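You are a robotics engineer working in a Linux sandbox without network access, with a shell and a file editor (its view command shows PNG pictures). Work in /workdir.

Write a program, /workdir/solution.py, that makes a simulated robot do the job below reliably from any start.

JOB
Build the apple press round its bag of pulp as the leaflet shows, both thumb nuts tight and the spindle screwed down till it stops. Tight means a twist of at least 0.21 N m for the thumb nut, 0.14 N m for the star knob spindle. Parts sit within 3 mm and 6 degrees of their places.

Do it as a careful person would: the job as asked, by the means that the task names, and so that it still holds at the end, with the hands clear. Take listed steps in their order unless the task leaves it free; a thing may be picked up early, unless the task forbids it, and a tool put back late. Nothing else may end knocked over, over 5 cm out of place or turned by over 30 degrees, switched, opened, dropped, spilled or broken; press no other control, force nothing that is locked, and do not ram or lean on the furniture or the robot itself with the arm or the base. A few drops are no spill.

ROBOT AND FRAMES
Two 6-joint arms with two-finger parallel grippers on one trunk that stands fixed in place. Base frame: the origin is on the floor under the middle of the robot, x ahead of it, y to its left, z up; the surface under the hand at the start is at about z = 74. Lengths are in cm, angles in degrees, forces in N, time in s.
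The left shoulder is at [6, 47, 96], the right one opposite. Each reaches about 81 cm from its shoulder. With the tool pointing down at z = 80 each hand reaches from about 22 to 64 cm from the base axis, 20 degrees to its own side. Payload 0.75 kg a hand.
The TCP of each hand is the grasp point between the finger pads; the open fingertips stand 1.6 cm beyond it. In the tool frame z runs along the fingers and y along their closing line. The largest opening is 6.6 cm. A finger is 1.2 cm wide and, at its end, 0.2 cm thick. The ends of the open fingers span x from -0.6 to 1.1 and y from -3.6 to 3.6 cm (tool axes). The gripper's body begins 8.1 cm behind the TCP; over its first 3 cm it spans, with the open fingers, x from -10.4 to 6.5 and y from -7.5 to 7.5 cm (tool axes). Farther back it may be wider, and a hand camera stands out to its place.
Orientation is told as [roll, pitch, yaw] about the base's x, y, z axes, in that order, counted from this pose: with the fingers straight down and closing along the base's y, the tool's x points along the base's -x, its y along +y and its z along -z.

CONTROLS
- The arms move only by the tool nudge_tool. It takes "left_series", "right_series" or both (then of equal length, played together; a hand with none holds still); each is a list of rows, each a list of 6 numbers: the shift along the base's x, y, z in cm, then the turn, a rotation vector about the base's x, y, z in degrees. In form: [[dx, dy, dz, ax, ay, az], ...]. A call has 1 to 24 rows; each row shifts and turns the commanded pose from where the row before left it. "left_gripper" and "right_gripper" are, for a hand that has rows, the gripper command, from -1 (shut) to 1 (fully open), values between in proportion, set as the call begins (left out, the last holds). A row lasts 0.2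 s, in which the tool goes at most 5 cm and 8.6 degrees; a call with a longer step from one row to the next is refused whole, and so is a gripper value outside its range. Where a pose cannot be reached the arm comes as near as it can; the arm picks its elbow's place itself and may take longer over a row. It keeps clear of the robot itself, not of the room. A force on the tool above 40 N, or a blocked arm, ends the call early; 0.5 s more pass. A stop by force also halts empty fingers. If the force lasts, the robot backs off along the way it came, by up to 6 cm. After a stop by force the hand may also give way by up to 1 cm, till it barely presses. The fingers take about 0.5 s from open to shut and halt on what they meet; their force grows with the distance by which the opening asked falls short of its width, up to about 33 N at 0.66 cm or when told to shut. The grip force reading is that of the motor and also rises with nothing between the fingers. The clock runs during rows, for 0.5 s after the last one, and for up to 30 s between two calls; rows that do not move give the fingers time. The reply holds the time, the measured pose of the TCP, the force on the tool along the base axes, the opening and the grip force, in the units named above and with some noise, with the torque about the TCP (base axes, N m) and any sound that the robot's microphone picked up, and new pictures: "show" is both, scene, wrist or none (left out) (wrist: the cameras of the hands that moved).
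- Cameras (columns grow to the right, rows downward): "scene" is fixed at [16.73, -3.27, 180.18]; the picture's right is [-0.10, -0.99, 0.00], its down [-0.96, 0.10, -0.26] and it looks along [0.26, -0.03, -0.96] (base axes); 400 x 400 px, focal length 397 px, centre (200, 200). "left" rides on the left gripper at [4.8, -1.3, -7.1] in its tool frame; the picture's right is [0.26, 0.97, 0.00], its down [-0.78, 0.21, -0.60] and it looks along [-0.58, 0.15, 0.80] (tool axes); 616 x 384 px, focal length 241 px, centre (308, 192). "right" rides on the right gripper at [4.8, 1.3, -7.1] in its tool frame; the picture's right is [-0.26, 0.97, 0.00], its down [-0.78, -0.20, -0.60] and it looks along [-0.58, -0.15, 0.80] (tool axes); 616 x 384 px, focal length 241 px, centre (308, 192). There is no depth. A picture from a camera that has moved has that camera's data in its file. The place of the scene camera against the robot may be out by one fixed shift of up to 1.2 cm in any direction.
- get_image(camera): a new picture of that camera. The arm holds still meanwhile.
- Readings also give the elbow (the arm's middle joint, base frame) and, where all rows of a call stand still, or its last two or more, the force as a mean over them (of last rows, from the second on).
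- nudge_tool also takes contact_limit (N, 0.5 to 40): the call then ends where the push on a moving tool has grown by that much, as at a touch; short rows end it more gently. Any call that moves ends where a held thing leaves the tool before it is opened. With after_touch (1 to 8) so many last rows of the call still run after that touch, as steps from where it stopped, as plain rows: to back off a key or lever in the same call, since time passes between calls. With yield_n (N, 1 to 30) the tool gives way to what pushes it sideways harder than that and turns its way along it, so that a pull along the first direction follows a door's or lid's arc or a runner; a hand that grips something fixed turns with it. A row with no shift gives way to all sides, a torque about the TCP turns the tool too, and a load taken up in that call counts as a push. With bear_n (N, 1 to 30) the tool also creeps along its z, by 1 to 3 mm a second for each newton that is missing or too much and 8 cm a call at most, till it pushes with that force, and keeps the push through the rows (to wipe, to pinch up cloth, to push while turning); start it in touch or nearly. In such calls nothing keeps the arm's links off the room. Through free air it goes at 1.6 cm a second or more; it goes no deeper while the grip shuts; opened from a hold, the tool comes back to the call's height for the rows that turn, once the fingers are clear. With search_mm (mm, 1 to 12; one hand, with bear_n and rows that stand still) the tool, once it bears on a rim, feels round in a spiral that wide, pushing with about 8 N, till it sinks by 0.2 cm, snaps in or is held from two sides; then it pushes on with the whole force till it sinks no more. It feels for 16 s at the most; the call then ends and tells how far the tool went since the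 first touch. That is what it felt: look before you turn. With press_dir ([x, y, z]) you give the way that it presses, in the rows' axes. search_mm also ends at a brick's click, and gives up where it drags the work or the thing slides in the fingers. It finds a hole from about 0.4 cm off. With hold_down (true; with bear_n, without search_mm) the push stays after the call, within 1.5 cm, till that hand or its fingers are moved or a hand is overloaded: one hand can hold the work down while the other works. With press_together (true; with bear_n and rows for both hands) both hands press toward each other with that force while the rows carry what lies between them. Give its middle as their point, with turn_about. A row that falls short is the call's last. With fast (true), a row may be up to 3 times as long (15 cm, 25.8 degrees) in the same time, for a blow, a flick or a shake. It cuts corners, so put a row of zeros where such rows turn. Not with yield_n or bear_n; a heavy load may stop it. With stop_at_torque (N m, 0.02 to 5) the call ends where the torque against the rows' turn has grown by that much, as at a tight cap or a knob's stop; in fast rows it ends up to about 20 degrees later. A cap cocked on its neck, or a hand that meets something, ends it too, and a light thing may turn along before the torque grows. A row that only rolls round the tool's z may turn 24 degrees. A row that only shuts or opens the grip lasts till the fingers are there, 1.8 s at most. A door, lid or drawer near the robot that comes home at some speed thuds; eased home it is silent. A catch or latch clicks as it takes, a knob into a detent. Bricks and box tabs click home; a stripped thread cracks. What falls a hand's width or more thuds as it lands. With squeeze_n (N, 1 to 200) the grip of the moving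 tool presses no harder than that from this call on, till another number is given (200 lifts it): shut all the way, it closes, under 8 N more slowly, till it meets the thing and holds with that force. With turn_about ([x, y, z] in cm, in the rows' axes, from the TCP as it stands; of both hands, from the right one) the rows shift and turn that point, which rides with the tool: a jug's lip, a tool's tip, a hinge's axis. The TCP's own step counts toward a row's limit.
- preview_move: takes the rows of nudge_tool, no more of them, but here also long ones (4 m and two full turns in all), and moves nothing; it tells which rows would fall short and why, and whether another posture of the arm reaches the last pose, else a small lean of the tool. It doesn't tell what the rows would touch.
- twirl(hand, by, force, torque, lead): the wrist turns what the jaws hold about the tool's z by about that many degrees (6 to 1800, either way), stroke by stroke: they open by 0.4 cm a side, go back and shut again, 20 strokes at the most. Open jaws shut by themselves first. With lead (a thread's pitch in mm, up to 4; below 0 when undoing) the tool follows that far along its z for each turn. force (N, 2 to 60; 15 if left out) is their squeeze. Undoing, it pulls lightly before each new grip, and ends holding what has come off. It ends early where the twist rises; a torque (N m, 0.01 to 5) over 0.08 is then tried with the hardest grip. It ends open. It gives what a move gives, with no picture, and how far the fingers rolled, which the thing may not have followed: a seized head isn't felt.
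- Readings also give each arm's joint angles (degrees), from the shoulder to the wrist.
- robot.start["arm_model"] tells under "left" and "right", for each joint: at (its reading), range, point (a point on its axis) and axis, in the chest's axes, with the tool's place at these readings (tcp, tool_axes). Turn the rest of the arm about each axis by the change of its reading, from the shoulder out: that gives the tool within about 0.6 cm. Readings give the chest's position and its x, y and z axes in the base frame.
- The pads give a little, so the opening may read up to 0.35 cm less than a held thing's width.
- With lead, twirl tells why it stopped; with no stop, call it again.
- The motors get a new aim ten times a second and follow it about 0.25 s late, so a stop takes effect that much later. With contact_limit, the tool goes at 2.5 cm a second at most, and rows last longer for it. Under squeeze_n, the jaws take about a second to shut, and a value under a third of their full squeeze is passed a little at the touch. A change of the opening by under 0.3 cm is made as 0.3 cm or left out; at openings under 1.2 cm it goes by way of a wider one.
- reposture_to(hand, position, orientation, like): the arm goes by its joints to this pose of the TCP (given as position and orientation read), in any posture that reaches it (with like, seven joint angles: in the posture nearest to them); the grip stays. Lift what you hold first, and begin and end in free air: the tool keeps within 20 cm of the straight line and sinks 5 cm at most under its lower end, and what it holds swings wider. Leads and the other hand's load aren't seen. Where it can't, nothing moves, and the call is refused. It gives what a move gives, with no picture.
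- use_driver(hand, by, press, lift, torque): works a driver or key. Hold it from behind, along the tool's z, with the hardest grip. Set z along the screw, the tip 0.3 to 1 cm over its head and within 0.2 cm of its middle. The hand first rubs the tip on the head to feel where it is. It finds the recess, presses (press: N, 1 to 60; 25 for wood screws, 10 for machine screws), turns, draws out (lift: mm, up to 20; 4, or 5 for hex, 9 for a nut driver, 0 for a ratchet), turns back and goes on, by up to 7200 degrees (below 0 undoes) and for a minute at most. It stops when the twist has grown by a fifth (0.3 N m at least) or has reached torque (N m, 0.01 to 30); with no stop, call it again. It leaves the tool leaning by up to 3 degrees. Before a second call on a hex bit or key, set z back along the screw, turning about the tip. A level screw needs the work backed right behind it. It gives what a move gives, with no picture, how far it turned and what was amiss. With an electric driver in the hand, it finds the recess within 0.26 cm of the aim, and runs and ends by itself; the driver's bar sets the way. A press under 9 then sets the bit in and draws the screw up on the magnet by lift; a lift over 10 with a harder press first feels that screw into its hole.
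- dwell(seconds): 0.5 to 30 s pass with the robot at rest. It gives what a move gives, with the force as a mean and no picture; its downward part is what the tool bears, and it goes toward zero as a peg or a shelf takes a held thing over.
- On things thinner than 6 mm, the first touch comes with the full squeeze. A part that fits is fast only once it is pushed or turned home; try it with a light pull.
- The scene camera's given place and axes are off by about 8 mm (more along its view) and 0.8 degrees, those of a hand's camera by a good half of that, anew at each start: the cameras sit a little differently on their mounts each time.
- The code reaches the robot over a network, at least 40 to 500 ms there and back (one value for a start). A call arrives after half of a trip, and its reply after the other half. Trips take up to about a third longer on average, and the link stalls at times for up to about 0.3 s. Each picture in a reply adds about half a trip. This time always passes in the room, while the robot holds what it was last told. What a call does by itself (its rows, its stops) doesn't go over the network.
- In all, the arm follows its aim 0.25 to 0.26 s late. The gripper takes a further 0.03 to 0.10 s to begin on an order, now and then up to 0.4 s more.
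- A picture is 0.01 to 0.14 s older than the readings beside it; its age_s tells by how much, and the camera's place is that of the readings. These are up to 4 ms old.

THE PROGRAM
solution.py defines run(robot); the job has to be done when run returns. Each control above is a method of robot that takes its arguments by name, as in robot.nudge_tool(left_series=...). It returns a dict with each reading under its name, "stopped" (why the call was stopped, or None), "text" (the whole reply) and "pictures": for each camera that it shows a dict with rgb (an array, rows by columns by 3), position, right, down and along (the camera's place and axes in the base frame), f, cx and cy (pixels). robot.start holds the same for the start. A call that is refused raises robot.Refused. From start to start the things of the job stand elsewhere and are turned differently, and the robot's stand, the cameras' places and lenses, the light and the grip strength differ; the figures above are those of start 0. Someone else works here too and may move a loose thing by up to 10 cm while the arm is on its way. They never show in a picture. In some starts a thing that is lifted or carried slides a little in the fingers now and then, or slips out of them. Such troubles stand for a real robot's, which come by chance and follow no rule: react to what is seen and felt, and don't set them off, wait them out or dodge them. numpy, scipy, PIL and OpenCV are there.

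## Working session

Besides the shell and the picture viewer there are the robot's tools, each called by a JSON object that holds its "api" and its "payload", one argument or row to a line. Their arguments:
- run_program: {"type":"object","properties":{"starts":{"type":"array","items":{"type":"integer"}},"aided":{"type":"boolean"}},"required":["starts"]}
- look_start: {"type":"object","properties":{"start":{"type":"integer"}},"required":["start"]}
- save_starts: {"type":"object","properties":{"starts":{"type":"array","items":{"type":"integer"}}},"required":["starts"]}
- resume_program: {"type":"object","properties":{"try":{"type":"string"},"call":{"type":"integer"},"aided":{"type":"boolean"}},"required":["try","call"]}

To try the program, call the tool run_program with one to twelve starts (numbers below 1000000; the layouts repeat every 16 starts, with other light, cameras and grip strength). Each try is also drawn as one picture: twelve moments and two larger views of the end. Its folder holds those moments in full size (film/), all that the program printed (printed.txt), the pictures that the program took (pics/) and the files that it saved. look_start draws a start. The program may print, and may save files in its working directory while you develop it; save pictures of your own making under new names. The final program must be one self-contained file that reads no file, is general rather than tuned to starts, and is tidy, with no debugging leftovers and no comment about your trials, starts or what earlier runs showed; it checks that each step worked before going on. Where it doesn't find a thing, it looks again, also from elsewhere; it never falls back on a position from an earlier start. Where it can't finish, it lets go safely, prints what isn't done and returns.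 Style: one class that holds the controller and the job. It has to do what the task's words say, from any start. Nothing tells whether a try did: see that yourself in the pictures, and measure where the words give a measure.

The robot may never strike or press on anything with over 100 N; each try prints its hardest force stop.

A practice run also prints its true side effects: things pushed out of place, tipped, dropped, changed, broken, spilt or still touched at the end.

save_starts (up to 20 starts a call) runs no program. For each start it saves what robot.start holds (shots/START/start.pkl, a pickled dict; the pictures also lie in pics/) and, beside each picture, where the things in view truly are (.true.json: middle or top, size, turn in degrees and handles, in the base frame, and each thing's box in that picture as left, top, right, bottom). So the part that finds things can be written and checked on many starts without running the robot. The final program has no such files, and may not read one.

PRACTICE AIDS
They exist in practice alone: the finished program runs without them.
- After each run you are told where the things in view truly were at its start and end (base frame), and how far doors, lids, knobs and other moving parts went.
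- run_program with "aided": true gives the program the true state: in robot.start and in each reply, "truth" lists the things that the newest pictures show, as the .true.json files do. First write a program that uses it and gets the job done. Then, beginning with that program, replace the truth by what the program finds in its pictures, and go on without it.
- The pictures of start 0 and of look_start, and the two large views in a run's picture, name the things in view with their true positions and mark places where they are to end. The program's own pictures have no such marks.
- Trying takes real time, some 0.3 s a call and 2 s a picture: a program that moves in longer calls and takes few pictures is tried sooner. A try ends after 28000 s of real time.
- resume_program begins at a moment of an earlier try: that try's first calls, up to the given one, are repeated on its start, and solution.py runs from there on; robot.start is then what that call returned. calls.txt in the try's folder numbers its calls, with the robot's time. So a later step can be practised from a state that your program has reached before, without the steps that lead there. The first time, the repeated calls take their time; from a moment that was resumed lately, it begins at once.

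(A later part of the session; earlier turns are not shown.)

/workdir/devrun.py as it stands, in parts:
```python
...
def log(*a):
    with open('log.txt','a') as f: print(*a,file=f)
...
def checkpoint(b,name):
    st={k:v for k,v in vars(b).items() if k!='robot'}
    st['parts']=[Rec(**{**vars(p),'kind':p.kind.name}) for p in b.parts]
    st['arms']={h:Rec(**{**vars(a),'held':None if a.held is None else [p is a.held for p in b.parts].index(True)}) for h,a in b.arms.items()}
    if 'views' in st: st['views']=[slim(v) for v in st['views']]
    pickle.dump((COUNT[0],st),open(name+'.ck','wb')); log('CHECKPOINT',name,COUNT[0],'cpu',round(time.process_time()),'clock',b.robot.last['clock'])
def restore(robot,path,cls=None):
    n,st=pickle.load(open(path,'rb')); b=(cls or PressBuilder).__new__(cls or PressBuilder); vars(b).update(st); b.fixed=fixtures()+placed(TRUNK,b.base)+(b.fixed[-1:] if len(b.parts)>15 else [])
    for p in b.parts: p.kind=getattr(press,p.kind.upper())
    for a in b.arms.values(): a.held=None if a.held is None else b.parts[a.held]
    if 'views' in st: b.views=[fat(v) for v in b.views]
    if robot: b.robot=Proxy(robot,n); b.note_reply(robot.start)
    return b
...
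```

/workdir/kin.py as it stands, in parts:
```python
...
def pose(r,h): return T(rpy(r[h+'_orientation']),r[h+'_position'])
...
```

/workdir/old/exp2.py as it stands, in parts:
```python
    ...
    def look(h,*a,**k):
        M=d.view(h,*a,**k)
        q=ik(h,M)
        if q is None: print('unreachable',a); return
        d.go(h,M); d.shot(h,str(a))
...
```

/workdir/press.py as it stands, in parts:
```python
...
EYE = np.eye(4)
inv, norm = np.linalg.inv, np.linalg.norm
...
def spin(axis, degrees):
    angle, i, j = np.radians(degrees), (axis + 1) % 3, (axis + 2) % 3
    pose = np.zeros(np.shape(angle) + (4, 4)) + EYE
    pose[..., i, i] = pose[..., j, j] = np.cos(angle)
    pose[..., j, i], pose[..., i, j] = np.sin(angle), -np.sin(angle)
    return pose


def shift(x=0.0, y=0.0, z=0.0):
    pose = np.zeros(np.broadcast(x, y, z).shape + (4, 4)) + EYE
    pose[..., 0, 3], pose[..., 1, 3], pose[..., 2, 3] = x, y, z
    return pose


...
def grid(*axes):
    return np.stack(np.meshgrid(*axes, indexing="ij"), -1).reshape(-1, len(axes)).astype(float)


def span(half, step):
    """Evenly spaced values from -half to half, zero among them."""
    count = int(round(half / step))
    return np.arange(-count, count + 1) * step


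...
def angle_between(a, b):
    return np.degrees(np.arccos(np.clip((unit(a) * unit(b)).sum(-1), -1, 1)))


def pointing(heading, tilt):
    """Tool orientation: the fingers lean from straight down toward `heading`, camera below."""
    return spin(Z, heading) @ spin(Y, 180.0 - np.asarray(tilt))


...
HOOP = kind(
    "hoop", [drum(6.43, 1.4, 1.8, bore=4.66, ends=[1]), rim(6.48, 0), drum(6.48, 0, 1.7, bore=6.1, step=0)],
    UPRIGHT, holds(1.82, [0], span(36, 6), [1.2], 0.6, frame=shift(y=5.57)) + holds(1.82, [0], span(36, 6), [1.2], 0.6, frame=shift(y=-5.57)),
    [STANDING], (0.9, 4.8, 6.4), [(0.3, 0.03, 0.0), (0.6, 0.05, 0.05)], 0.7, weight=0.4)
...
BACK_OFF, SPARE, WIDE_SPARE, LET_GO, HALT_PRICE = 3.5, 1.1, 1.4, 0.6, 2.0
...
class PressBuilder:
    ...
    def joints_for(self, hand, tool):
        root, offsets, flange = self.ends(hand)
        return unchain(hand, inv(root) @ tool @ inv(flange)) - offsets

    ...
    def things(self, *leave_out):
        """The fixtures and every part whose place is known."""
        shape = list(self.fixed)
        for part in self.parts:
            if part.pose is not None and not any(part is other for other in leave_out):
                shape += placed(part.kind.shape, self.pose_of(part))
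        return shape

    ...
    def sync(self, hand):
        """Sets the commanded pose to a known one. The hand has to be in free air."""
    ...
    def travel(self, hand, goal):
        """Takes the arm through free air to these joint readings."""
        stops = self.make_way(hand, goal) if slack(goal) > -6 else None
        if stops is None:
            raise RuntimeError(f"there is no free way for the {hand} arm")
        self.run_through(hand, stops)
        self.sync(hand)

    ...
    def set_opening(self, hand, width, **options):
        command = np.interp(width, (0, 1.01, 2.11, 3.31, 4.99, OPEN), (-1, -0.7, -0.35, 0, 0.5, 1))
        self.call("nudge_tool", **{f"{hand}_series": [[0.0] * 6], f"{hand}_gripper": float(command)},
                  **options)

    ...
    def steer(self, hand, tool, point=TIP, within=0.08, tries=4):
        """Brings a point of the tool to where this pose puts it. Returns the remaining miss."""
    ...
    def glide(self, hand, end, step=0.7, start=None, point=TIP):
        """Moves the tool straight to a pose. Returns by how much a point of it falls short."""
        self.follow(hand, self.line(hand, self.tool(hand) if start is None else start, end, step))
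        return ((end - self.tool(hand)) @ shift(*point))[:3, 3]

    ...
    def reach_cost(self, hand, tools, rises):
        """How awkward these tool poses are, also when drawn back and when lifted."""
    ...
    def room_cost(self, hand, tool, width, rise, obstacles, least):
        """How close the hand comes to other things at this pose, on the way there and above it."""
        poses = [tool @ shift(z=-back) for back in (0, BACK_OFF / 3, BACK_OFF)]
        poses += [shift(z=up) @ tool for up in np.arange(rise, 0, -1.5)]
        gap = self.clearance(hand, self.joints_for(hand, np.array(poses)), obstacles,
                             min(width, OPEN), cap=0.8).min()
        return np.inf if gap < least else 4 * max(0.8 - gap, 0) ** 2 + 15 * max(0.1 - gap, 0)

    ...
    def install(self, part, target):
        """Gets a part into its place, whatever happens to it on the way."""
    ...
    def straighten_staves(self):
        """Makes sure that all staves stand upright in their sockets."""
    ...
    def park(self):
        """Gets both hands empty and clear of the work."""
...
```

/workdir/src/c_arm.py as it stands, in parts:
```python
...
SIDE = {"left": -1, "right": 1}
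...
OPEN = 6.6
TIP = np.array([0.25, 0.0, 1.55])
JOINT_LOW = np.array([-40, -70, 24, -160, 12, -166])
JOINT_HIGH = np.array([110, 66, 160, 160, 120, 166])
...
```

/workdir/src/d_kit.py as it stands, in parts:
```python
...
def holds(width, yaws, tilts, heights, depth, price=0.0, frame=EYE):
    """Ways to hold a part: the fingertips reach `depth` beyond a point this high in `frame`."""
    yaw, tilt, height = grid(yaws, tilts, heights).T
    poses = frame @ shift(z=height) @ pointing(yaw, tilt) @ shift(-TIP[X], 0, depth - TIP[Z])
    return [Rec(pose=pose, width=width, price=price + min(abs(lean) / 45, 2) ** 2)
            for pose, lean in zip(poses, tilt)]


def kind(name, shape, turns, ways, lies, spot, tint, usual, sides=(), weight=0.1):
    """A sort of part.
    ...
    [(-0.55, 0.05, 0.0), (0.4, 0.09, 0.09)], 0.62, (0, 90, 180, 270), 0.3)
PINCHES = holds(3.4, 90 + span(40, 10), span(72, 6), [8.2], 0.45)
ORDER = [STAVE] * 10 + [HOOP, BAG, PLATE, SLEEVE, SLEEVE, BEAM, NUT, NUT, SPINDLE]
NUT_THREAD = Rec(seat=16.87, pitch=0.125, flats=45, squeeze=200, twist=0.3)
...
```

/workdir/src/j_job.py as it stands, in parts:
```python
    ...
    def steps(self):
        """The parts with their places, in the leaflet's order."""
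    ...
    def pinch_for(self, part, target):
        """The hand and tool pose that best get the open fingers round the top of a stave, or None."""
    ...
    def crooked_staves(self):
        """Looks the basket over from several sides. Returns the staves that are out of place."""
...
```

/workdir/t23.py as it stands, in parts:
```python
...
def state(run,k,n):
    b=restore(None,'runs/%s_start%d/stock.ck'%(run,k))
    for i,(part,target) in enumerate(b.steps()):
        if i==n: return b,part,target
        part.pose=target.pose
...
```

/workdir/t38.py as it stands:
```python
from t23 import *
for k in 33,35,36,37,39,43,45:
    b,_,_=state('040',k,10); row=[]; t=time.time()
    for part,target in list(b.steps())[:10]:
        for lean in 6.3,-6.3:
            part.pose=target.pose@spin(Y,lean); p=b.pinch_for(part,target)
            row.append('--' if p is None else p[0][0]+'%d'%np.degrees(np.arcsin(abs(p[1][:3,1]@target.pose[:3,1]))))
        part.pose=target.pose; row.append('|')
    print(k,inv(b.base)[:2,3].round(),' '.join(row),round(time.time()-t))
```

```bash
cd /workdir; cat src/j_job.py; cat devrun.py; cat t23.py
```

```text
    # -- the job

    def steps(self):
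        """The parts with their places, in the leaflet's order."""
        def of(kind):
            return [part for part in self.parts if part.kind is kind]

        def posts(kind):
            parts = sorted(of(kind), key=lambda part: 0 if part.pose is None else -part.pose[Y, 3])
            return zip(parts, (POST_Y, -POST_Y))

        yield from zip(of(STAVE), map(socket_place, SOCKET_ORDER))
        yield of(HOOP)[0], place(shift(z=10.6), 1.4, within=0.3, loose=True)
        yield of(BAG)[0], place(shift(z=SOCKET_FLOOR), 8.9, within=0.26, loose=True)
        yield of(PLATE)[0], place(shift(z=9.3), 3.1, within=0.26, loose=True)
        for sleeve, y in posts(SLEEVE):
            yield sleeve, place(shift(0, y, POST_SHOULDER), ROD_TOP - POST_SHOULDER, (0, 1, 2))
        yield of(BEAM)[0], place(shift(z=15.28), ROD_TOP - 15.28, within=0.3)
        for nut, y in posts(NUT):
            yield nut, place(shift(0, y, 17.63), ROD_TOP - 17.63, thread=NUT_THREAD)
        yield of(SPINDLE)[0], place(shift(z=14.8), 2.06, (0, 0.6), thread=SPINDLE_THREAD)

    def pinch_for(self, part, target):
        """The hand and tool pose that best get the open fingers round the top of a stave, or None."""
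        things, others, width = self.things(), self.things(part), PINCHES[0].width
        tools = np.vstack([target.pose @ STAVE.turns[:2] @ hold.pose for hold in PINCHES])
        offers = []
        for hand in SIDE:
            costs = self.reach_cost(hand, tools, 0) + 4 * abs(tools[:, :3, Y] @ target.pose[:3, Y])
            for k in np.argsort(costs)[:min(np.isfinite(costs).sum(), 120)]:
                rooms = [self.room_cost(hand, tools[k], *one, 0, obstacles, 0.15)
                         for *one, obstacles in ((width, things), (1.5, others))]
                offers.append((costs[k] + sum(rooms), hand, k))
        cost, hand, k = min(offers, default=(np.inf, None, 0))
        log("pinch", cost, hand, tools[k][:3, 2])  #dbg
        return (hand, tools[k]) if cost < np.inf else None

    def pinch(self, hand, tool):
        """Sets a leaning stave upright by shutting the fingers lightly on its top."""
        self.set_opening(hand, PINCHES[0].width)
        self.travel(hand, self.joints_for(hand, tool @ shift(z=-BACK_OFF)))
        self.look(hand)
        self.steer(hand, tool @ shift(z=-2.5), within=0.1)
        self.glide(hand, tool)
        self.steer(hand, tool, within=0.1, tries=3)
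        self.set_opening(hand, 0, squeeze_n=4)
        self.set_opening(hand, PINCHES[0].width, squeeze_n=FULL_SQUEEZE)
        self.glide(hand, tool @ shift(z=-BACK_OFF))

    def crooked_staves(self):
        """Looks the basket over from several sides. Returns the staves that are out of place."""
        staves = list(islice(self.steps(), len(SOCKETS)))
        tops = np.array([(target.pose @ shift(z=8.7))[:3, 3] for _, target in staves])
        need, views = np.ones(len(tops)), []
        for _ in range(4):
            views.append(self.next_view(None, tops, need, views))
        for part, target in staves:
            part.pose = target.pose
        for part, target in staves:
            fit = self.match(part, views, target.pose, (0.1, 0.1, 0.1, 2, 3, 2),
                             spin(Y, span(10, 1)), np.zeros((1, 3)))
            part.sure = fit.share > 0.72 * STAVE.usual
            part.pose = fit.pose if part.sure else part.pose
            log("review", "%.2f" % fit.share, fit.count, ((fit.pose - target.pose) @ STAVE.middle)[:3, 3])  #dbg
        return [step for step in staves if not (step[0].sure and sits(*step))]

    def straighten_staves(self):
        """Makes sure that all staves stand upright in their sockets."""
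        for _ in range(5):
            try:
                crooked = self.crooked_staves()
                if not crooked:
                    return
                for part, target in crooked:
                    leans = part.sure and norm((part.pose - target.pose)[:3, 3]) < 0.3
                    pinch = leans and self.pinch_for(part, target)
                    if pinch:
                        self.pinch(*pinch)
                    else:
                        self.install(part, target)
            except (RuntimeError, self.robot.Refused) as trouble:
                self.recover(trouble)
        raise LookupError("a stave won't stand upright")

    def put_down(self, hand):
        """Sets a held part down in a free place, or else lowers it till it touches, and lets go."""
        part = self.arms[hand].held
        for halt in self.halts(part):
            try:
                plan = self.plan(part, None, halt)
                if plan:
                    self.deliver(plan)
                    return self.release(plan)
            except (RuntimeError, self.robot.Refused) as trouble:
                self.recover(trouble)
            if self.arms[hand].held is None:
                return
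        self.call("nudge_tool", **{f"{hand}_series": [[0, 0, -1.5, 0, 0, 0]] * 20}, contact_limit=12)
        part.pose, self.arms[hand].held = self.pose_of(part), None
        self.set_opening(hand, min(self.arms[hand].width + SPARE, OPEN))
        self.sync(hand)

    def park(self):
        """Gets both hands empty and clear of the work."""
        for hand, arm in self.arms.items():
            for _ in range(3):
                try:
                    if arm.held is not None:
                        self.put_down(hand)
                    self.travel(hand, REST)
                    break
                except (RuntimeError, self.robot.Refused) as trouble:
                    self.recover(trouble)

    def build(self):
        """Does the job, or as much of it as can be done."""
        done = 0
        try:
            self.wake()
            self.find_press()
            self.take_stock(self.survey())
            checkpoint(self, "stock")  #dbg
            for part, target in self.steps():
                log("STEP", done, part.kind.name)  #dbg
                if part.kind is HOOP:
                    self.straighten_staves()
                self.install(part, target)
                checkpoint(self, "step%d" % done)  #dbg
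                done += 1
            print("The press is built, the nuts are tight and the spindle is screwed down.")
        except (LookupError, RuntimeError, self.robot.Refused) as trouble:
            log("GIVE UP", trouble)  #dbg
            print(f"Stopped: {trouble}. Not done: {', '.join(kind.name for kind in ORDER[done:])}.")
        self.park()


def run(robot):
    PressBuilder(robot).build()
"""Development harness: logging, picture store, checkpoints."""
import pickle, time, sys, os, traceback
from viz import *
import press
def log(*a):
    with open('log.txt','a') as f: print(*a,file=f)
def slim(v): return Rec(**{**vars(v),'rgb':v.rgb.astype(np.uint8),'tone':None,'maps':{}})
def fat(v):
    w=view_of(dict(rgb=v.rgb,position=[0,0,0],right=[1,0,0],down=[0,1,0],along=[0,0,1],f=v.f,cx=0,cy=0)); v.rgb=w.rgb; v.tone=w.tone; return v
COUNT=[0,0]
def show(b,views,part,pose=None):
    pose=b.pose_of(part) if pose is None else pose; COUNT[1]+=1
    os.makedirs('s',exist_ok=True)
    pickle.dump(dict(views=[slim(v) for v in views],kind=part.kind.name,pose=pose,others=b.things(part)[len(b.fixed):],tools={h:b.tool(h) for h in b.arms}),open('s/%03d.pkl'%COUNT[1],'wb'))
    log('  [s%d call %d]'%(COUNT[1],COUNT[0]))
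press.log=log; press.show=show
class Proxy:
    def __init__(s,robot,base=0): s.r=robot; s.start=robot.start; s.Refused=robot.Refused; COUNT[0]=base; s.last=None
    def __getattr__(s,name):
        f=getattr(s.r,name)
        def g(**k):
            COUNT[0]+=1; r=f(**k); s.last=r if 'clock' in r else s.last
            odd={k2:v for k2,v in r.items() if k2 not in KNOWN and not k2.startswith(('stopped in','left_','right_','left joints allow','right joints allow'))}
            if r.get('stopped') or odd: log('  !',COUNT[0],name,str(r.get('stopped'))[:75],odd)
            return r
        return g
KNOWN={'stopped','text','clock','chest position','chest axes','pictures','arm_model','truth','taken'}
def checkpoint(b,name):
    st={k:v for k,v in vars(b).items() if k!='robot'}
    st['parts']=[Rec(**{**vars(p),'kind':p.kind.name}) for p in b.parts]
    st['arms']={h:Rec(**{**vars(a),'held':None if a.held is None else [p is a.held for p in b.parts].index(True)}) for h,a in b.arms.items()}
    if 'views' in st: st['views']=[slim(v) for v in st['views']]
    pickle.dump((COUNT[0],st),open(name+'.ck','wb')); log('CHECKPOINT',name,COUNT[0],'cpu',round(time.process_time()),'clock',b.robot.last['clock'])
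def restore(robot,path,cls=None):
    n,st=pickle.load(open(path,'rb')); b=(cls or PressBuilder).__new__(cls or PressBuilder); vars(b).update(st); b.fixed=fixtures()+placed(TRUNK,b.base)+(b.fixed[-1:] if len(b.parts)>15 else [])
    for p in b.parts: p.kind=getattr(press,p.kind.upper())
    for a in b.arms.values(): a.held=None if a.held is None else b.parts[a.held]
    if 'views' in st: b.views=[fat(v) for v in b.views]
    if robot: b.robot=Proxy(robot,n); b.note_reply(robot.start)
    return b
def guard(f):
    def run(robot):
        t=time.time()
        try: f(robot)
        except Exception: log(traceback.format_exc()[-1500:])
        log('END calls',COUNT[0],'wall',round(time.time()-t),'cpu',round(time.process_time()))
    return run
def ps(p):
    if p is None: return 'none'
    z=p.hold.pose[:3,2]
    return '%s w%.2f h%.2f t%d cost %.1f drop %.2f %s->%s'%(p.hand,p.hold.width,p.hold.pose[2,3],angle_between(z,np.array([0,0,-1.])),p.cost,p.drop,p.start[:3,3].round(1),p.goal[:3,3].round(1))
press.ps=ps
def rec(*a):
    with open('rec.pkl','ab') as f: pickle.dump(a,f)
def recs(d):
    out=[]
    with open(d+'/rec.pkl','rb') as f:
        while True:
            try: out.append(pickle.load(f))
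            except EOFError: return out
press.rec=rec

press.checkpoint=checkpoint
def twist(b,hand,part):
    arm=b.arms[hand]; return (arm.torque+np.cross((b.tool(hand)-part.pose)[:3,3],arm.force)/100)[2]
def truth(b,hand,part):
    if 'truth' not in b.robot.start: return
    if part.kind.name=='nut' and part.pose[2,3]>17.05: return
    r=b.robot.get_image(camera=hand); T=r.get('truth',[]); T=T['things'] if isinstance(T,dict) else T
    for t in T:
        if part.kind.name in t['name'] and abs((b.base@np.append(t['centre'],1))[1]-part.pose[1,3])<3: log('   TRUE',t['centre'],t.get('yaw'),t.get('tilt'),{k:v for k,v in t.items() if k not in ('name','centre','size','yaw','tilt','box','foot_top_z')})
press.twist=twist; press.truth=truth
from devrun import *
press.log=lambda *a: None
def state(run,k,n):
    b=restore(None,'runs/%s_start%d/stock.ck'%(run,k))
    for i,(part,target) in enumerate(b.steps()):
        if i==n: return b,part,target
        part.pose=target.pose
if __name__=='__main__':
    b,part,target=state('035',9,5); plan=b.first_leg(part,target); print(ps(plan))
    arm=b.arms['left']; part.pose=plan.start; arm.joints=b.joints_for('left',shift(z=b.source_of(part).rise)@plan.start@plan.hold.pose); arm.held=part; arm.grip=inv(plan.hold.pose); arm.width=2.3
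    goal=b.joints_for('left',b.carrying(plan,target.rise)); print(arm.joints,goal,slack(goal))
    th=b.things(part); print(b.clearance('left',np.array([arm.joints,goal]),th,load=b.load_of('left')))
    for nm,J in ('src',arm.joints),('goal',goal):
      print(nm,[(float(b.clearance('left',j,th,load=b.load_of('left'))[0].round(2)),int(slack(j))) for j in [b.joints_for('left',shift(z=z)@b.tool('left',J)) for z in (1,2,4,6,8,12)]])
    for m in 1.2,.6: t=time.time(); print(m,b.route('left',goal,m),time.time()-t)
    b,part,target=state('035',11,2); ob=b.things(part)
    for hand in SIDE:
        row=[]
        for h in STAVE.holds:
          for d in target.drops:
            tools=shift(z=d)@target.pose@STAVE.turns@h.pose; c=b.reach_cost(hand,tools,np.full(len(tools),target.rise-d))
            for j in np.flatnonzero(np.isfinite(c)):
                c2=b.room_cost(hand,tools[j],h.width+LET_GO,target.rise-d,ob)
                row.append((round(c[j]+c2+h.price+d,1),h.width,d,int(angle_between(h.pose[:3,2],-EYE[2,:3])),int(j)))
        print(hand,len(row),[tuple(map(float,r)) for r in sorted(row)[:8]])
    print(b.fixed[-1].pose)
```

```bash
cd /workdir; cat lf; tail -n 45 runs/040_start43/log.txt | cut -c1-200; grep -n "MOVE" runs/040_start43/log.txt | cut -c1-200
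```

```text
#!/bin/bash
# lf RUN START FROMPATTERN [lines] [width]
d=$(ls -d /workdir/runs/$1*_start$2); awk "/$3/{f=1} f" $d/log.txt | grep -v "^  fix\|^  \[s" | cut -c1-${5:-170} | head -n ${4:-60}
grip [ 0.12 -0.11 -0.1  -0.76 -1.1  -0.13] 0.81 155
  [s71 call 645]
enter [0. 0. 0.] [0. 0. 0.] [-0.11 -0.04 -0.69] [-0.7 -0.2  7. ]
  push [-0.29  0.09 -0.61] [-0.2 -0.7  8.4]
enter [-0.17  0.06  0.  ] [0. 0. 0.] [-0.08  0.07 -0.56] [ 1.8 -1.9  4.6]
  push [ 0.07 -0.07  0.27] [ 2.2 -2.2  3.2]
  fix right 0.81 278 [-0.02  0.02 -0.    0.02  0.02  0.  ]
  fix left 0.86 197 [ 0.01  0.01 -0.02 -0.   -0.01  0.  ]
grip [-0.07  0.03  0.05  0.11  0.74 -0.83] 0.83 126
  [s72 call 655]
seat [-0.06  0.04  0.23] [ 2.2 -2.2  3.2]
  fix right 0.81 299 [-0.02  0.02 -0.    0.02  0.02  0.02]
  fix left 0.85 251 [ 0.01 -0.01 -0.01  0.    0.01 -0.01]
part [-0.04  0.02 -0.03 -0.14 -0.24 -0.1 ] 0.89 142
  [s73 call 659]
CHECKPOINT step9 659 cpu 107 clock 1006.5
STEP 10 hoop
  fix left 0.71 137 [ 0.04  0.02  0.02  0.06 -0.12 -0.04]
  fix right 0.75 226 [-0.03  0.    0.    0.01  0.04 -0.05]
  fix right 0.83 277 [-0.02 -0.    0.03 -0.    0.   -0.01]
  fix left 0.82 209 [-0.    0.01  0.04  0.02 -0.01  0.02]
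review 0.84 246 [ 0.37 -0.15 -0.02]
review 0.84 289 [ 0.01 -0.05 -0.04]
review 0.88 236 [-0.04 -0.   -0.04]
review 0.82 252 [-0.07 -0.01 -0.04]
review 0.83 230 [-0.03  0.01 -0.05]
review 0.88 191 [-0.06 -0.02 -0.04]
review 0.85 191 [-0.09 -0.   -0.05]
review 0.88 201 [ 0.03 -0.   -0.04]
review 0.86 153 [-0.04  0.06 -0.04]
review 0.88 206 [-0.06  0.02 -0.04]
TROUBLE neither hand can take the stave to its place
TROUBLE neither hand can take the stave to its place
TROUBLE neither hand can take the stave to its place
TROUBLE neither hand can take the stave to its place
TROUBLE neither hand can take the stave to its place
TROUBLE neither hand can take the stave to its place
TROUBLE neither hand can take the stave to its place
TROUBLE neither hand can take the stave to its place
TROUBLE neither hand can take the stave to its place
TROUBLE neither hand can take the stave to its place
TROUBLE neither hand can take the stave to its place
TROUBLE neither hand can take the stave to its place
GIVE UP the stave won't go into its place
END calls 690 wall 832 cpu 174
38:MOVE stave left w2.37 h8.45 t30 cost 10.0 drop 0.00 [ 8.5 34.   0.8]->[-5.   1.6  3.5]
60:MOVE stave left w2.37 h7.76 t60 cost 6.0 drop 0.00 [-5.1  1.7  3.5]->[ 5.  -1.6  3.5]
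72:MOVE stave left w2.40 h9.09 t58 cost 3.6 drop 0.00 [ 5.  -1.6  3.5]->[ 5.  -1.6  3.5]
90:MOVE stave left w2.37 h8.45 t30 cost 10.0 drop 0.00 [ 8.5 28.2  0.8]->[-5.   1.6  3.5]
111:MOVE stave right w2.56 h8.97 t42 cost 6.2 drop 0.70 [-5.   1.6  3.5]->[5.  1.6 3.5]
134:MOVE stave left w2.37 h8.91 t48 cost 12.8 drop 0.40 [ 8.5 22.4  0.8]->[ 3.1 -4.3  3.5]
157:MOVE stave left w2.56 h8.53 t30 cost 13.6 drop 0.00 [ 8.5 16.6  0.8]->[-5.   1.6  3.5]
178:MOVE stave right w2.37 h9.03 t36 cost 8.6 drop 0.70 [-5.   1.6  3.4]->[3.1 4.3 3.5]
201:MOVE stave left w2.37 h9.10 t24 cost 5.8 drop 0.00 [ 0.  34.   0.8]->[-3.1  4.3  3.5]
223:MOVE stave right w0.98 h8.33 t36 cost 1.6 drop 0.00 [-3.1  4.3  3.5]->[-0.  -5.3  3.5]
246:MOVE stave left w0.98 h7.96 t42 cost 2.6 drop 0.00 [ 0.  28.2  0.8]->[0.  5.3 3.5]
290:MOVE stave left w1.00 h8.05 t38 cost 1.2 drop 0.00 [0.  5.3 3.5]->[0.  5.3 3.5]
322:MOVE stave left w0.98 h8.25 t48 cost 2.8 drop 0.00 [ 0.  22.4  0.8]->[-3.1 -4.3  3.5]
345:MOVE stave left w2.37 h9.03 t36 cost 4.6 drop 0.40 [ 0.  16.6  0.8]->[-3.1  4.3  3.5]
368:MOVE stave left w0.98 h8.36 t30 cost 3.3 drop 0.00 [-8.5 34.   0.8]->[-5.  -1.6  3.5]
391:MOVE stave left w2.37 h9.07 t30 cost 4.8 drop 0.40 [-8.5 28.2  0.8]->[-5.   1.6  3.5]
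```

```bash
cd /workdir; export OMP_NUM_THREADS=1 OPENBLAS_NUM_THREADS=1; time python t38.py; grep -n "def straighten_staves" -A32 src_040/j_job.py
```

```text
33 [48.  2.] r9 l9 | l10 l10 | -- -- | l0 l0 | r0 r0 | l0 l0 | l0 l0 | l0 l0 | l0 l0 | r0 r0 | 18
35 [49. -9.] r0 r0 | r10 r10 | r0 r0 | -- -- | r0 r0 | r0 r0 | r0 r0 | r0 r0 | r0 r0 | r0 r0 | 16
36 [55. -3.] -- -- | -- -- | -- -- | -- -- | r0 r0 | l0 l0 | l0 l0 | r0 r0 | r0 r0 | r0 r0 | 14
37 [52. -9.] r9 r9 | -- -- | r0 r0 | -- -- | r0 r0 | r0 r0 | r0 r0 | r0 r0 | r0 r0 | r0 r0 | 12
39 [47. -7.] r0 r0 | r10 r10 | r0 r0 | -- -- | r0 r0 | r0 r0 | r0 r0 | r0 r0 | r0 r0 | r0 r0 | 15
43 [51. -2.] -- -- | -- -- | -- -- | -- -- | r0 r0 | l0 l0 | l0 l0 | r0 r0 | r0 r0 | r0 r0 | 14
45 [49. -9.] r9 r9 | -- -- | r0 r0 | -- -- | r0 r0 | r0 r0 | r0 r0 | r0 r0 | r0 r0 | r0 r0 | 13
24:    def straighten_staves(self):
25-        """Looks the basket over from several sides and sets any stave anew that stands crooked."""
26-        staves = list(islice(self.steps(), len(SOCKETS)))
27-        tops = np.array([(target.pose @ shift(z=8.7))[:3, 3] for _, target in staves])
28-        for _ in range(3):
29-            need, views = np.ones(len(tops)), []
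30-            for _ in range(4):
31-                views.append(self.next_view(None, tops, need, views))
32-            for part, target in staves:
33-                fit = self.match(part, views, target.pose, (0.1, 0.1, 0.1, 2, 3, 2),
34-                                 spin(Y, span(10, 1)), np.zeros((1, 3)))
35-                part.sure = fit.share > 0.72 * STAVE.usual
36-                part.pose = fit.pose if part.sure else part.pose
37-                log("review", "%.2f" % fit.share, fit.count, ((fit.pose - target.pose) @ STAVE.middle)[:3, 3])  #dbg
38-            crooked = [step for step in staves if not (step[0].sure and sits(*step))]
39-            if not crooked:
40-                return
41-            for step in crooked:
42-                self.install(*step)
43-
44-    def put_down(self, hand):
45-        """Sets a held part down in a free place, or else lowers it till it touches, and lets go."""
46-        part = self.arms[hand].held
47-        for halt in self.halts(part):
48-            try:
49-                plan = self.plan(part, None, halt)
50-                if plan:
51-                    self.deliver(plan)
52-                    return self.release(plan)
53-            except (RuntimeError, self.robot.Refused):
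54-                self.recover()
55-            if self.arms[hand].held is None:
56-                return
real	1m41.988s
user	1m41.552s
sys	0m0.068s
```

```bash
cd /workdir; python - <<'EOF'
import re
p='src/j_job.py'; s=open(p).read()
a=s.index('    def pinch_for('); b=s.index('    def crooked_staves(')
s=s[:a]+'''    def touch_for(self, part):
        """The hand and the tool pose that best put a fingertip on top of a stave."""
        top, others, offers = (part.pose @ STAVE_TOP)[:3, 3], self.things(part), []
        tools = shift(*top) @ pointing(*grid(span(90, 10), range(15, 76, 6)).T) @ shift(*-NAIL)
        for hand in SIDE:
            costs = self.reach_cost(hand, tools, 2) + 2 * tools[:, Z, Z]
            offers += [(costs[k] + self.room_cost(hand, tools[k], 0, 2, others, 0.3), hand, k)
                       for k in np.flatnonzero(np.isfinite(costs))]
        cost, hand, k = min(offers, default=(np.inf, None, 0))
        log("touch", cost, hand, tools[k][:3, 2])  #dbg
        if cost == np.inf:
            raise RuntimeError("neither hand reaches the leaning stave")
        return hand, tools[k]

    def set_upright(self, part, target):
        """Puts a fingertip on top of a leaning stave and draws the top over the foot."""
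        hand, tool = self.touch_for(part)
        x, y, _ = ((target.pose - part.pose) @ STAVE_TOP)[:3, 3]
        way = shift([0, 0, x, x], [0, 0, y, y], [0.6, -0.25, -0.25, 2]) @ tool
        self.travel(hand, self.joints_for(hand, shift(z=2) @ tool))
        self.look(hand)
        self.set_opening(hand, 0)
        self.steer(hand, way[0], NAIL)
        for start, end in zip(way, way[1:]):
            short = self.glide(hand, end, 0.3, start)
            log("upright", short, self.arms[hand].force)  #dbg
        self.set_opening(hand, SPARE)

'''+s[b:]
s=s.replace('''                    leans = part.sure and norm((part.pose - target.pose)[:3, 3]) < 0.3
                    pinch = leans and self.pinch_for(part, target)
                    if pinch:
                        self.pinch(*pinch)
                    else:
''','''                    if part.sure and norm((part.pose - target.pose)[:3, 3]) < 0.3:
                        self.set_upright(part, target)
                    else:
''')
s=s.replace('''        self.travel(hand, self.joints_for(hand, shift(z=2) @ tool))
        self.look(hand)
        self.set_opening(hand, 0)
''','''        self.set_opening(hand, SPARE)
        self.travel(hand, self.joints_for(hand, shift(z=2) @ tool))
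        self.look(hand)
        self.set_opening(hand, 0)
''')
open(p,'w').write(s)
p='src/d_kit.py'; s=open(p).read()
s=s.replace('PINCHES = holds(3.4, 90 + span(40, 10), span(72, 6), [8.2], 0.45)\n','STAVE_TOP = shift(z=8.5)\n')
open(p,'w').write(s)
p='src/c_arm.py'; s=open(p).read()
s=s.replace('TIP = np.array([0.25, 0.0, 1.55])\n','TIP, NAIL = np.array([[0.25, 0.0, 1.55], [0.72, 0.0, 1.6]])\n')
open(p,'w').write(s)
EOF
./build.sh
cat > t38.py <<'EOF'
from t23 import *
for k in 33,35,36,37,39,43,45:
    b,_,_=state('040',k,10); row=[]; t=time.time()
    for part,target in list(b.steps())[:10]:
        for lean in 6.3,-6.3:
            part.pose=target.pose@spin(Y,lean)
            try: p=b.touch_for(part)
            except RuntimeError: p=None
            row.append('--' if p is None else p[0][0]+'%d'%angle_between(p[1][:3,2],-EYE[2,:3]))
        part.pose=target.pose; row.append('|')
    print(k,inv(b.base)[:2,3].round(),' '.join(row),round(time.time()-t))
EOF
export OMP_NUM_THREADS=1 OPENBLAS_NUM_THREADS=1; time python t38.py; cat exp2.py | head -30
```

```text
33 [48.  2.] l33 l33 | l27 l27 | l39 l33 | l21 l21 | l33 r21 | l33 l15 | r15 r21 | l15 l15 | l15 l21 | l15 l15 | 10
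35 [49. -9.] r21 r21 | r27 r21 | r15 r15 | r27 r21 | r21 r15 | r27 r21 | r15 r15 | r15 r15 | r15 r15 | r15 r15 | 9
36 [55. -3.] r33 r33 | r45 r39 | r33 r33 | r45 r39 | r33 r27 | r39 l33 | r15 r21 | l27 l33 | r15 r21 | r27 r27 | 8
37 [52. -9.] r33 r27 | r39 r33 | r21 r21 | r39 r33 | r27 r15 | r33 r33 | r15 r15 | r27 r27 | r15 r15 | r15 r15 | 8
39 [47. -7.] r21 r21 | r27 r27 | r15 r15 | r27 r27 | r21 r15 | r27 r21 | r15 r15 | r15 r15 | r15 r15 | r15 r15 | 10
43 [51. -2.] r33 r33 | r45 r39 | r33 r33 | r45 r39 | r33 r21 | r39 l33 | r15 r21 | l27 l33 | r15 r21 | r21 r27 | 8
45 [49. -9.] r33 r27 | r39 r33 | r21 r21 | r39 r33 | r27 r15 | r33 r33 | r15 r15 | r27 r27 | r15 r15 | r15 r15 | 7
import sys; sys.path.insert(0,'/workdir')
from devrun import *
def prepare(robot):
    b=restore(robot,'/workdir/runs/040_start45/step16.ck')
    target=list(b.steps())[17][1]; part=[p for p in b.parts if p.kind is NUT and p.pose[2,3]<5][0]; part.pose=target.pose.copy()
    for h in b.arms: b.sync(h)
    arc=b.arc(part,target); arc.axis=target.pose[:2,3]; hand=arc.hand; o=OTHER[hand]
    obst=b.things()
    for a in (0,42,84,126): obst=obst+b.body(hand,b.joints_for(hand,b.on_arc(arc,part,a)),5)
    tools=b.sight_poses(o,np.array([0,-3,14.]),span(75,15),np.arange(10,90,10),(25,30,36))[0]; J=b.joints_for(o,tools); rays=np.array([0,-3,14.])-(tools@b.arms[o].mount)[:,:3,3]
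    cost=norm(rays,axis=1)/10+6*(unit(rays)[:,0]-.3)**2+6*(unit(rays)[:,2]+.5)**2+1e3*(slack(J)<4)
    for k in np.argsort(cost):
        if b.clearance(o,J[k],obst,cap=4)[0]>3.5: b.travel(o,J[k]); log('eye',rays[k]); break
    b.set_opening(hand,min(arc.width+WIDE_SPARE,OPEN)); door=b.on_arc(arc,part,arc.door)
    b.travel(hand,b.joints_for(hand,door@shift(z=-BACK_OFF))); b.steer(hand,door@shift(z=-2.5),within=.12); b.glide(hand,door)
    v0=b.look(o)[0]
    P={k:[p for p in b.parts if p.kind is getattr(press,k)][0] for k in ('BEAM','HOOP','PLATE')}
    def see(tag):
        v=b.snap(o); b.posed(v,b.fix(v,[.08]*3+[.12]*3).change); out=[]
        for k,p in P.items():
            f=align(placed(p.kind.shape,p.pose),p.pose,[v],b.things(p),[.3,.05,.05,.3,.3,1 if k=='BEAM' else .01],(4,3,2,1.5,1,1))
            pose=f.change@p.pose
            out.append('%s %+.2f'%(k[0],pose[0,3])+(' yaw %+.2f'%six_of(pose@inv(p.pose))[5] if k=='BEAM' else '')+' (%.1f)'%f.share)
        log(tag,' '.join(out),b.arms[hand].force,'w %.2f'%b.arms[hand].width)
    return b,part,target,arc,hand,see
real	0m59.371s
user	0m59.170s
sys	0m0.081s
```

```bash
cd /workdir; cat > solution.py <<'EOF'
import sys; sys.path.insert(0,'/workdir')
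from devrun import *
@guard
def run(robot):
    b=restore(robot,'/workdir/runs/040_start43/step9.ck')
    for h in b.arms: b.sync(h)
    try:
        for n,(part,target) in enumerate(b.steps()):
            if n<10: continue
            log("STEP",n,part.kind.name)
            if part.kind is HOOP: b.straighten_staves()
            b.install(part,target); checkpoint(b,'step%d'%n)
    except (LookupError,RuntimeError) as t: log('GIVE UP',t)
    b.park()
EOF
sed -n '657,661p' runs/040_start43/calls.txt | cut -c1-150
```

```text
657 1006.5 s nudge_tool
658 1006.7 s get_image
659 1006.9 s get_image
660 1009.4 s nudge_tool
661 1010.2 s reposture_to
```

{"api": "resume_program", "payload": {
  "try": "040_start43",
  "call": 659
}}

```text
start 43: the program ran to its end; ended at 2627 s after 903 calls; force stops 0; side effects: none; picture: runs/044_start43/film.png
truly, at the start (base frame, cm): stave middle [61.5, 31.0, 79.1], turned -90.0 degrees; stave middle [61.5, 25.2, 79.1], turned -90.0 degrees; stave middle [61.5, 19.4, 79.1], turned -90.0 degrees; stave middle [61.5, 13.6, 79.1], turned -90.0 degrees; stave middle [53.0, 31.0, 79.1], turned -90.0 degrees; stave middle [53.0, 25.2, 79.1], turned -90.0 degrees; stave middle [53.0, 19.4, 79.1], turned -90.0 degrees; stave middle [53.0, 13.6, 79.1], turned -90.0 degrees; stave middle [44.5, 31.0, 79.1], turned -90.0 degrees; stave middle [44.5, 25.2, 79.1], turned -90.0 degrees; steel hoop middle [43.5, -24.5, 75.8], turned -90.0 degrees; apple pulp bag middle [39.5, -40.8, 78.9], turned -81.0 degrees; pressing plate middle [55.5, -22.0, 76.8], turned -90.0 degrees; cross beam middle [63.5, -29.0, 76.9], turned -90.0 degrees; black sleeve middle [47.9, 18.5, 76.7], turned 150.0 degrees; black sleeve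 middle [64.1, 26.6, 76.7], turned -179.0 degrees
truly, at the end (base frame, cm): stave middle [57.9, -4.7, 81.7], turned -108.0 degrees; stave middle [52.9, -8.3, 81.7], turned -178.0 degrees; stave middle [52.9, 2.2, 81.7], turned 0.0 degrees; stave middle [49.7, -7.3, 81.7], turned -37.0 degrees; stave middle [49.8, 1.3, 81.7], turned -144.0 degrees; stave middle [47.8, -4.6, 81.7], turned -71.0 degrees; stave middle [47.8, -1.4, 81.7], turned -108.0 degrees; steel hoop middle [52.9, -3.0, 85.5], turned -180.0 degrees; apple pulp bag middle [52.9, -3.0, 81.5], turned 16.0 degrees; pressing plate middle [52.8, -3.0, 85.2], turned -130.0 degrees; cross beam middle [52.8, -3.1, 90.1], turned -90.0 degrees; thumb nut middle [52.9, 6.7, 91.7], turned 17.0 degrees; thumb nut middle [52.9, -12.9, 91.7], turned 172.0 degrees; star knob spindle middle [52.8, -3.1, 90.9], turned 111.0 degrees
Trouble: the spindle isn't where it was.
Trouble: the spindle isn't where it was.
```

```bash
cd /workdir; ./lf 044 43 STEP 60; grep -n "TROUBLE\|TIGHT\|CHECKPOINT\|margin\|MOVE\|END" runs/044_start43/log.txt | cut -c1-150
```

```text
STEP 10 hoop
review 0.83 253 [ 0.38 -0.15 -0.01]
review 0.85 287 [-0.01 -0.04 -0.04]
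review 0.86 219 [-0.05  0.   -0.04]
review 0.81 245 [-0.06 -0.01 -0.03]
review 0.85 232 [-0.03  0.01 -0.04]
review 0.87 187 [-0.06 -0.01 -0.03]
review 0.86 189 [-0.09 -0.   -0.04]
review 0.88 201 [ 0.03  0.   -0.04]
review 0.85 178 [-0.06  0.05 -0.04]
review 0.88 206 [-0.06  0.02 -0.04]
touch -0.7686324154595965 right [ 0.42  0.35 -0.84]
upright [-0.15 -0.06 -0.27] [3.5 2.3 4.9]
upright [-0.23  0.   -0.3 ] [9.9 7.2 0.9]
upright [0.08 0.12 0.45] [ 0.6 -0.4 -3.3]
review 0.88 283 [-0.06  0.02 -0.04]
review 0.87 289 [ 0.01 -0.04 -0.04]
review 0.85 262 [-0.05  0.03 -0.03]
review 0.78 282 [-0.04  0.01 -0.04]
review 0.87 240 [-0.04  0.02 -0.04]
review 0.85 210 [-0.07 -0.02 -0.03]
review 0.82 201 [-0.08 -0.02 -0.04]
review 0.84 179 [ 0.02 -0.03 -0.02]
review 0.88 153 [-0.04  0.03 -0.03]
review 0.81 187 [-0.04 -0.   -0.03]
MOVE hoop right w1.82 h2.03 t18 cost 2.8 drop 0.00 [ -9.4 -21.6   0.7]->[ 0.   0.  10.6]
part [-0.19 -0.02  0.02 -0.36  0.01 -0.  ] 0.76 71
at [-0.11 -0.01 -0.17] [ 0.03  0.02 -0.02] shut 1.62 1.82 [-0.04  0.01  0.03]
lift [-0.05  0.01 -0.03] 1.62 [-0.8  0.  -5.6]
watch 3.850361764741813 122 [ -0.64 -22.67 -10.52] 0.5091522022723419
grip [-0.04 -0.05 -0.11 -1.27  0.71  0.  ] 0.84 230
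enter [0. 0. 0.] [0. 0. 0.] [-0.09 -0.03 -0.09] [0.5 0.1 1.2]
grip [-0.   -0.01  0.   -0.12  0.05 -0.  ] 0.8 231
seat [0.03 0.03 0.55] (0, 0, 0) [1.1 1.9 1.1]
grip [ 0.01  0.01 -0.01  0.09  0.04 -0.01] 0.84 233
seat [0.01 0.04 0.03] [0. 0. 0.] [1.9 2.4 0.1]
part [-0.01  0.03 -0.    0.33 -0.1  -0.  ] 0.82 277
CHECKPOINT step10 750 cpu 9 clock 1154.2
STEP 11 bag
MOVE bag right w2.35 h8.15 t30 cost 2.4 drop 0.00 [-13.3 -37.9   1. ]->[0.  0.  3.5]
part [-0.14  0.02 -0.02 -0.2  -0.04  0.  ] 0.63 79
at [ 0.07  0.01 -0.04] [ 0.07  0.01 -0.04] shut 2.3 2.35 [-0.   -0.08  0.03]
lift [-0.05 -0.03 -0.18] 2.3 [-0.2 -0.2 -6.4]
watch 2.405519294366045 0 [ -0.64 -23.2   -9.38] 0.1643420397470033
grip [-0.26 -0.17 -0.25  0.28  2.57 -0.16] 0.58 129
enter [0. 0. 0.] [0. 0. 0.] [ 0.03 -0.01  0.05] [ 3.1  3.2 -1.2]
grip [ 0.18  0.14  0.29 -0.56 -2.84  0.33] 0.62 64
seat [0.19 0.51 0.76] (0, 0, 0) [0.5 0.9 0.5]
grip [ 0.03  0.01 -0.07  0.02  0.33 -0.01] 0.62 57
seat [-0.24 -0.19  0.  ] [0. 0. 0.] [-7.  -8.1 -1.9]
grip [-0.01 -0.01  0.01  0.03  0.07 -0.02] 0.65 57
seat [-0.03 -0.04 -0.02] [0.17 0.13 0.  ] [-8.1 -8.7  1.4]
part [-0.04 -0.02 -0.05 -0.24  0.1  -0.  ] 0.71 86
CHECKPOINT step11 795 cpu 12 clock 1210.2
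STEP 12 plate
MOVE plate right w4.00 h3.96 t30 cost 1.7 drop 0.00 [  2.6 -19.    0.8]->[0.  0.  9.3]
part [-0.11 -0.13 -0.   -0.41  0.2   0.  ] 0.79 122
at [ 0.11 -0.03 -0.01] [ 0.03  0.04 -0.01] shut 3.9 4.0 [0.02 0.   0.09]
lift [0.2  0.07 0.24] 3.9 [ 2.8  1.5 -5.9]
watch 2.6840707446621344 0 [ -0.96 -23.16 -10.8 ] 0.1097554804820928
35:MOVE hoop right w1.82 h2.03 t18 cost 2.8 drop 0.00 [ -9.4 -21.6   0.7]->[ 0.   0.  10.6]
61:CHECKPOINT step10 750 cpu 9 clock 1154.2
63:MOVE bag right w2.35 h8.15 t30 cost 2.4 drop 0.00 [-13.3 -37.9   1. ]->[0.  0.  3.5]
94:CHECKPOINT step11 795 cpu 12 clock 1210.2
96:MOVE plate right w4.00 h3.96 t30 cost 1.7 drop 0.00 [  2.6 -19.    0.8]->[0.  0.  9.3]
122:CHECKPOINT step12 835 cpu 17 clock 1263.7
124:MOVE sleeve left w1.76 h3.38 t30 cost 1.2 drop 0.00 [11.3 29.5  0.8]->[ 0.   9.8 11.7]
145:CHECKPOINT step13 868 cpu 19 clock 1311.8
147:MOVE sleeve left w1.76 h3.43 t12 cost 3.5 drop 0.00 [-5.1 21.5  0.9]->[-14.    5.    0.8]
168:MOVE sleeve right w1.76 h3.42 t18 cost 0.8 drop 0.00 [-14.    5.1   0.9]->[ 0.  -9.8 11.7]
189:CHECKPOINT step14 935 cpu 24 clock 1404.4
191:MOVE beam right w3.20 h1.56 t36 cost 6.6 drop 0.00 [ 10.8 -25.9   2. ]->[ 0.   0.  15.3]
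235:CHECKPOINT step15 995 cpu 31 clock 1488.0
237:MOVE nut left w2.90 h2.18 t30 cost 2.1 drop 0.00 [-15.1  27.3   0.9]->[ 0.   9.8 17.6]
321:TIGHT [-0.01  9.81 16.87] True
322:CHECKPOINT step16 1193 cpu 35 clock 1886.0
324:MOVE nut left w2.90 h1.51 t84 cost 7.8 drop 0.00 [14.4 24.   0.7]->[ 0.  -9.8 17.6]
404:TIGHT [-0.03 -9.82 16.87] True
405:CHECKPOINT step17 1370 cpu 40 clock 2275.4
407:MOVE spindle right w4.90 h7.01 t54 cost 3.3 drop 0.00 [ 13.9 -48.8   2.3]->[ 0.   0.  14.8]
411:TROUBLE the spindle isn't where it was
412:MOVE spindle right w4.90 h7.41 t54 cost 2.9 drop 0.00 [ 13.1 -48.5   2.3]->[ 0.   0.  14.8]
416:TROUBLE the spindle isn't where it was
417:MOVE spindle right w4.90 h7.41 t54 cost 3.0 drop 0.00 [ 13.4 -48.9   2.3]->[ 0.   0.  14.8]
489:TIGHT [-0.21 -0.01 13.24] True
490:CHECKPOINT step18 1557 cpu 45 clock 2613.1
491:END calls 1562 wall 951 cpu 45
```

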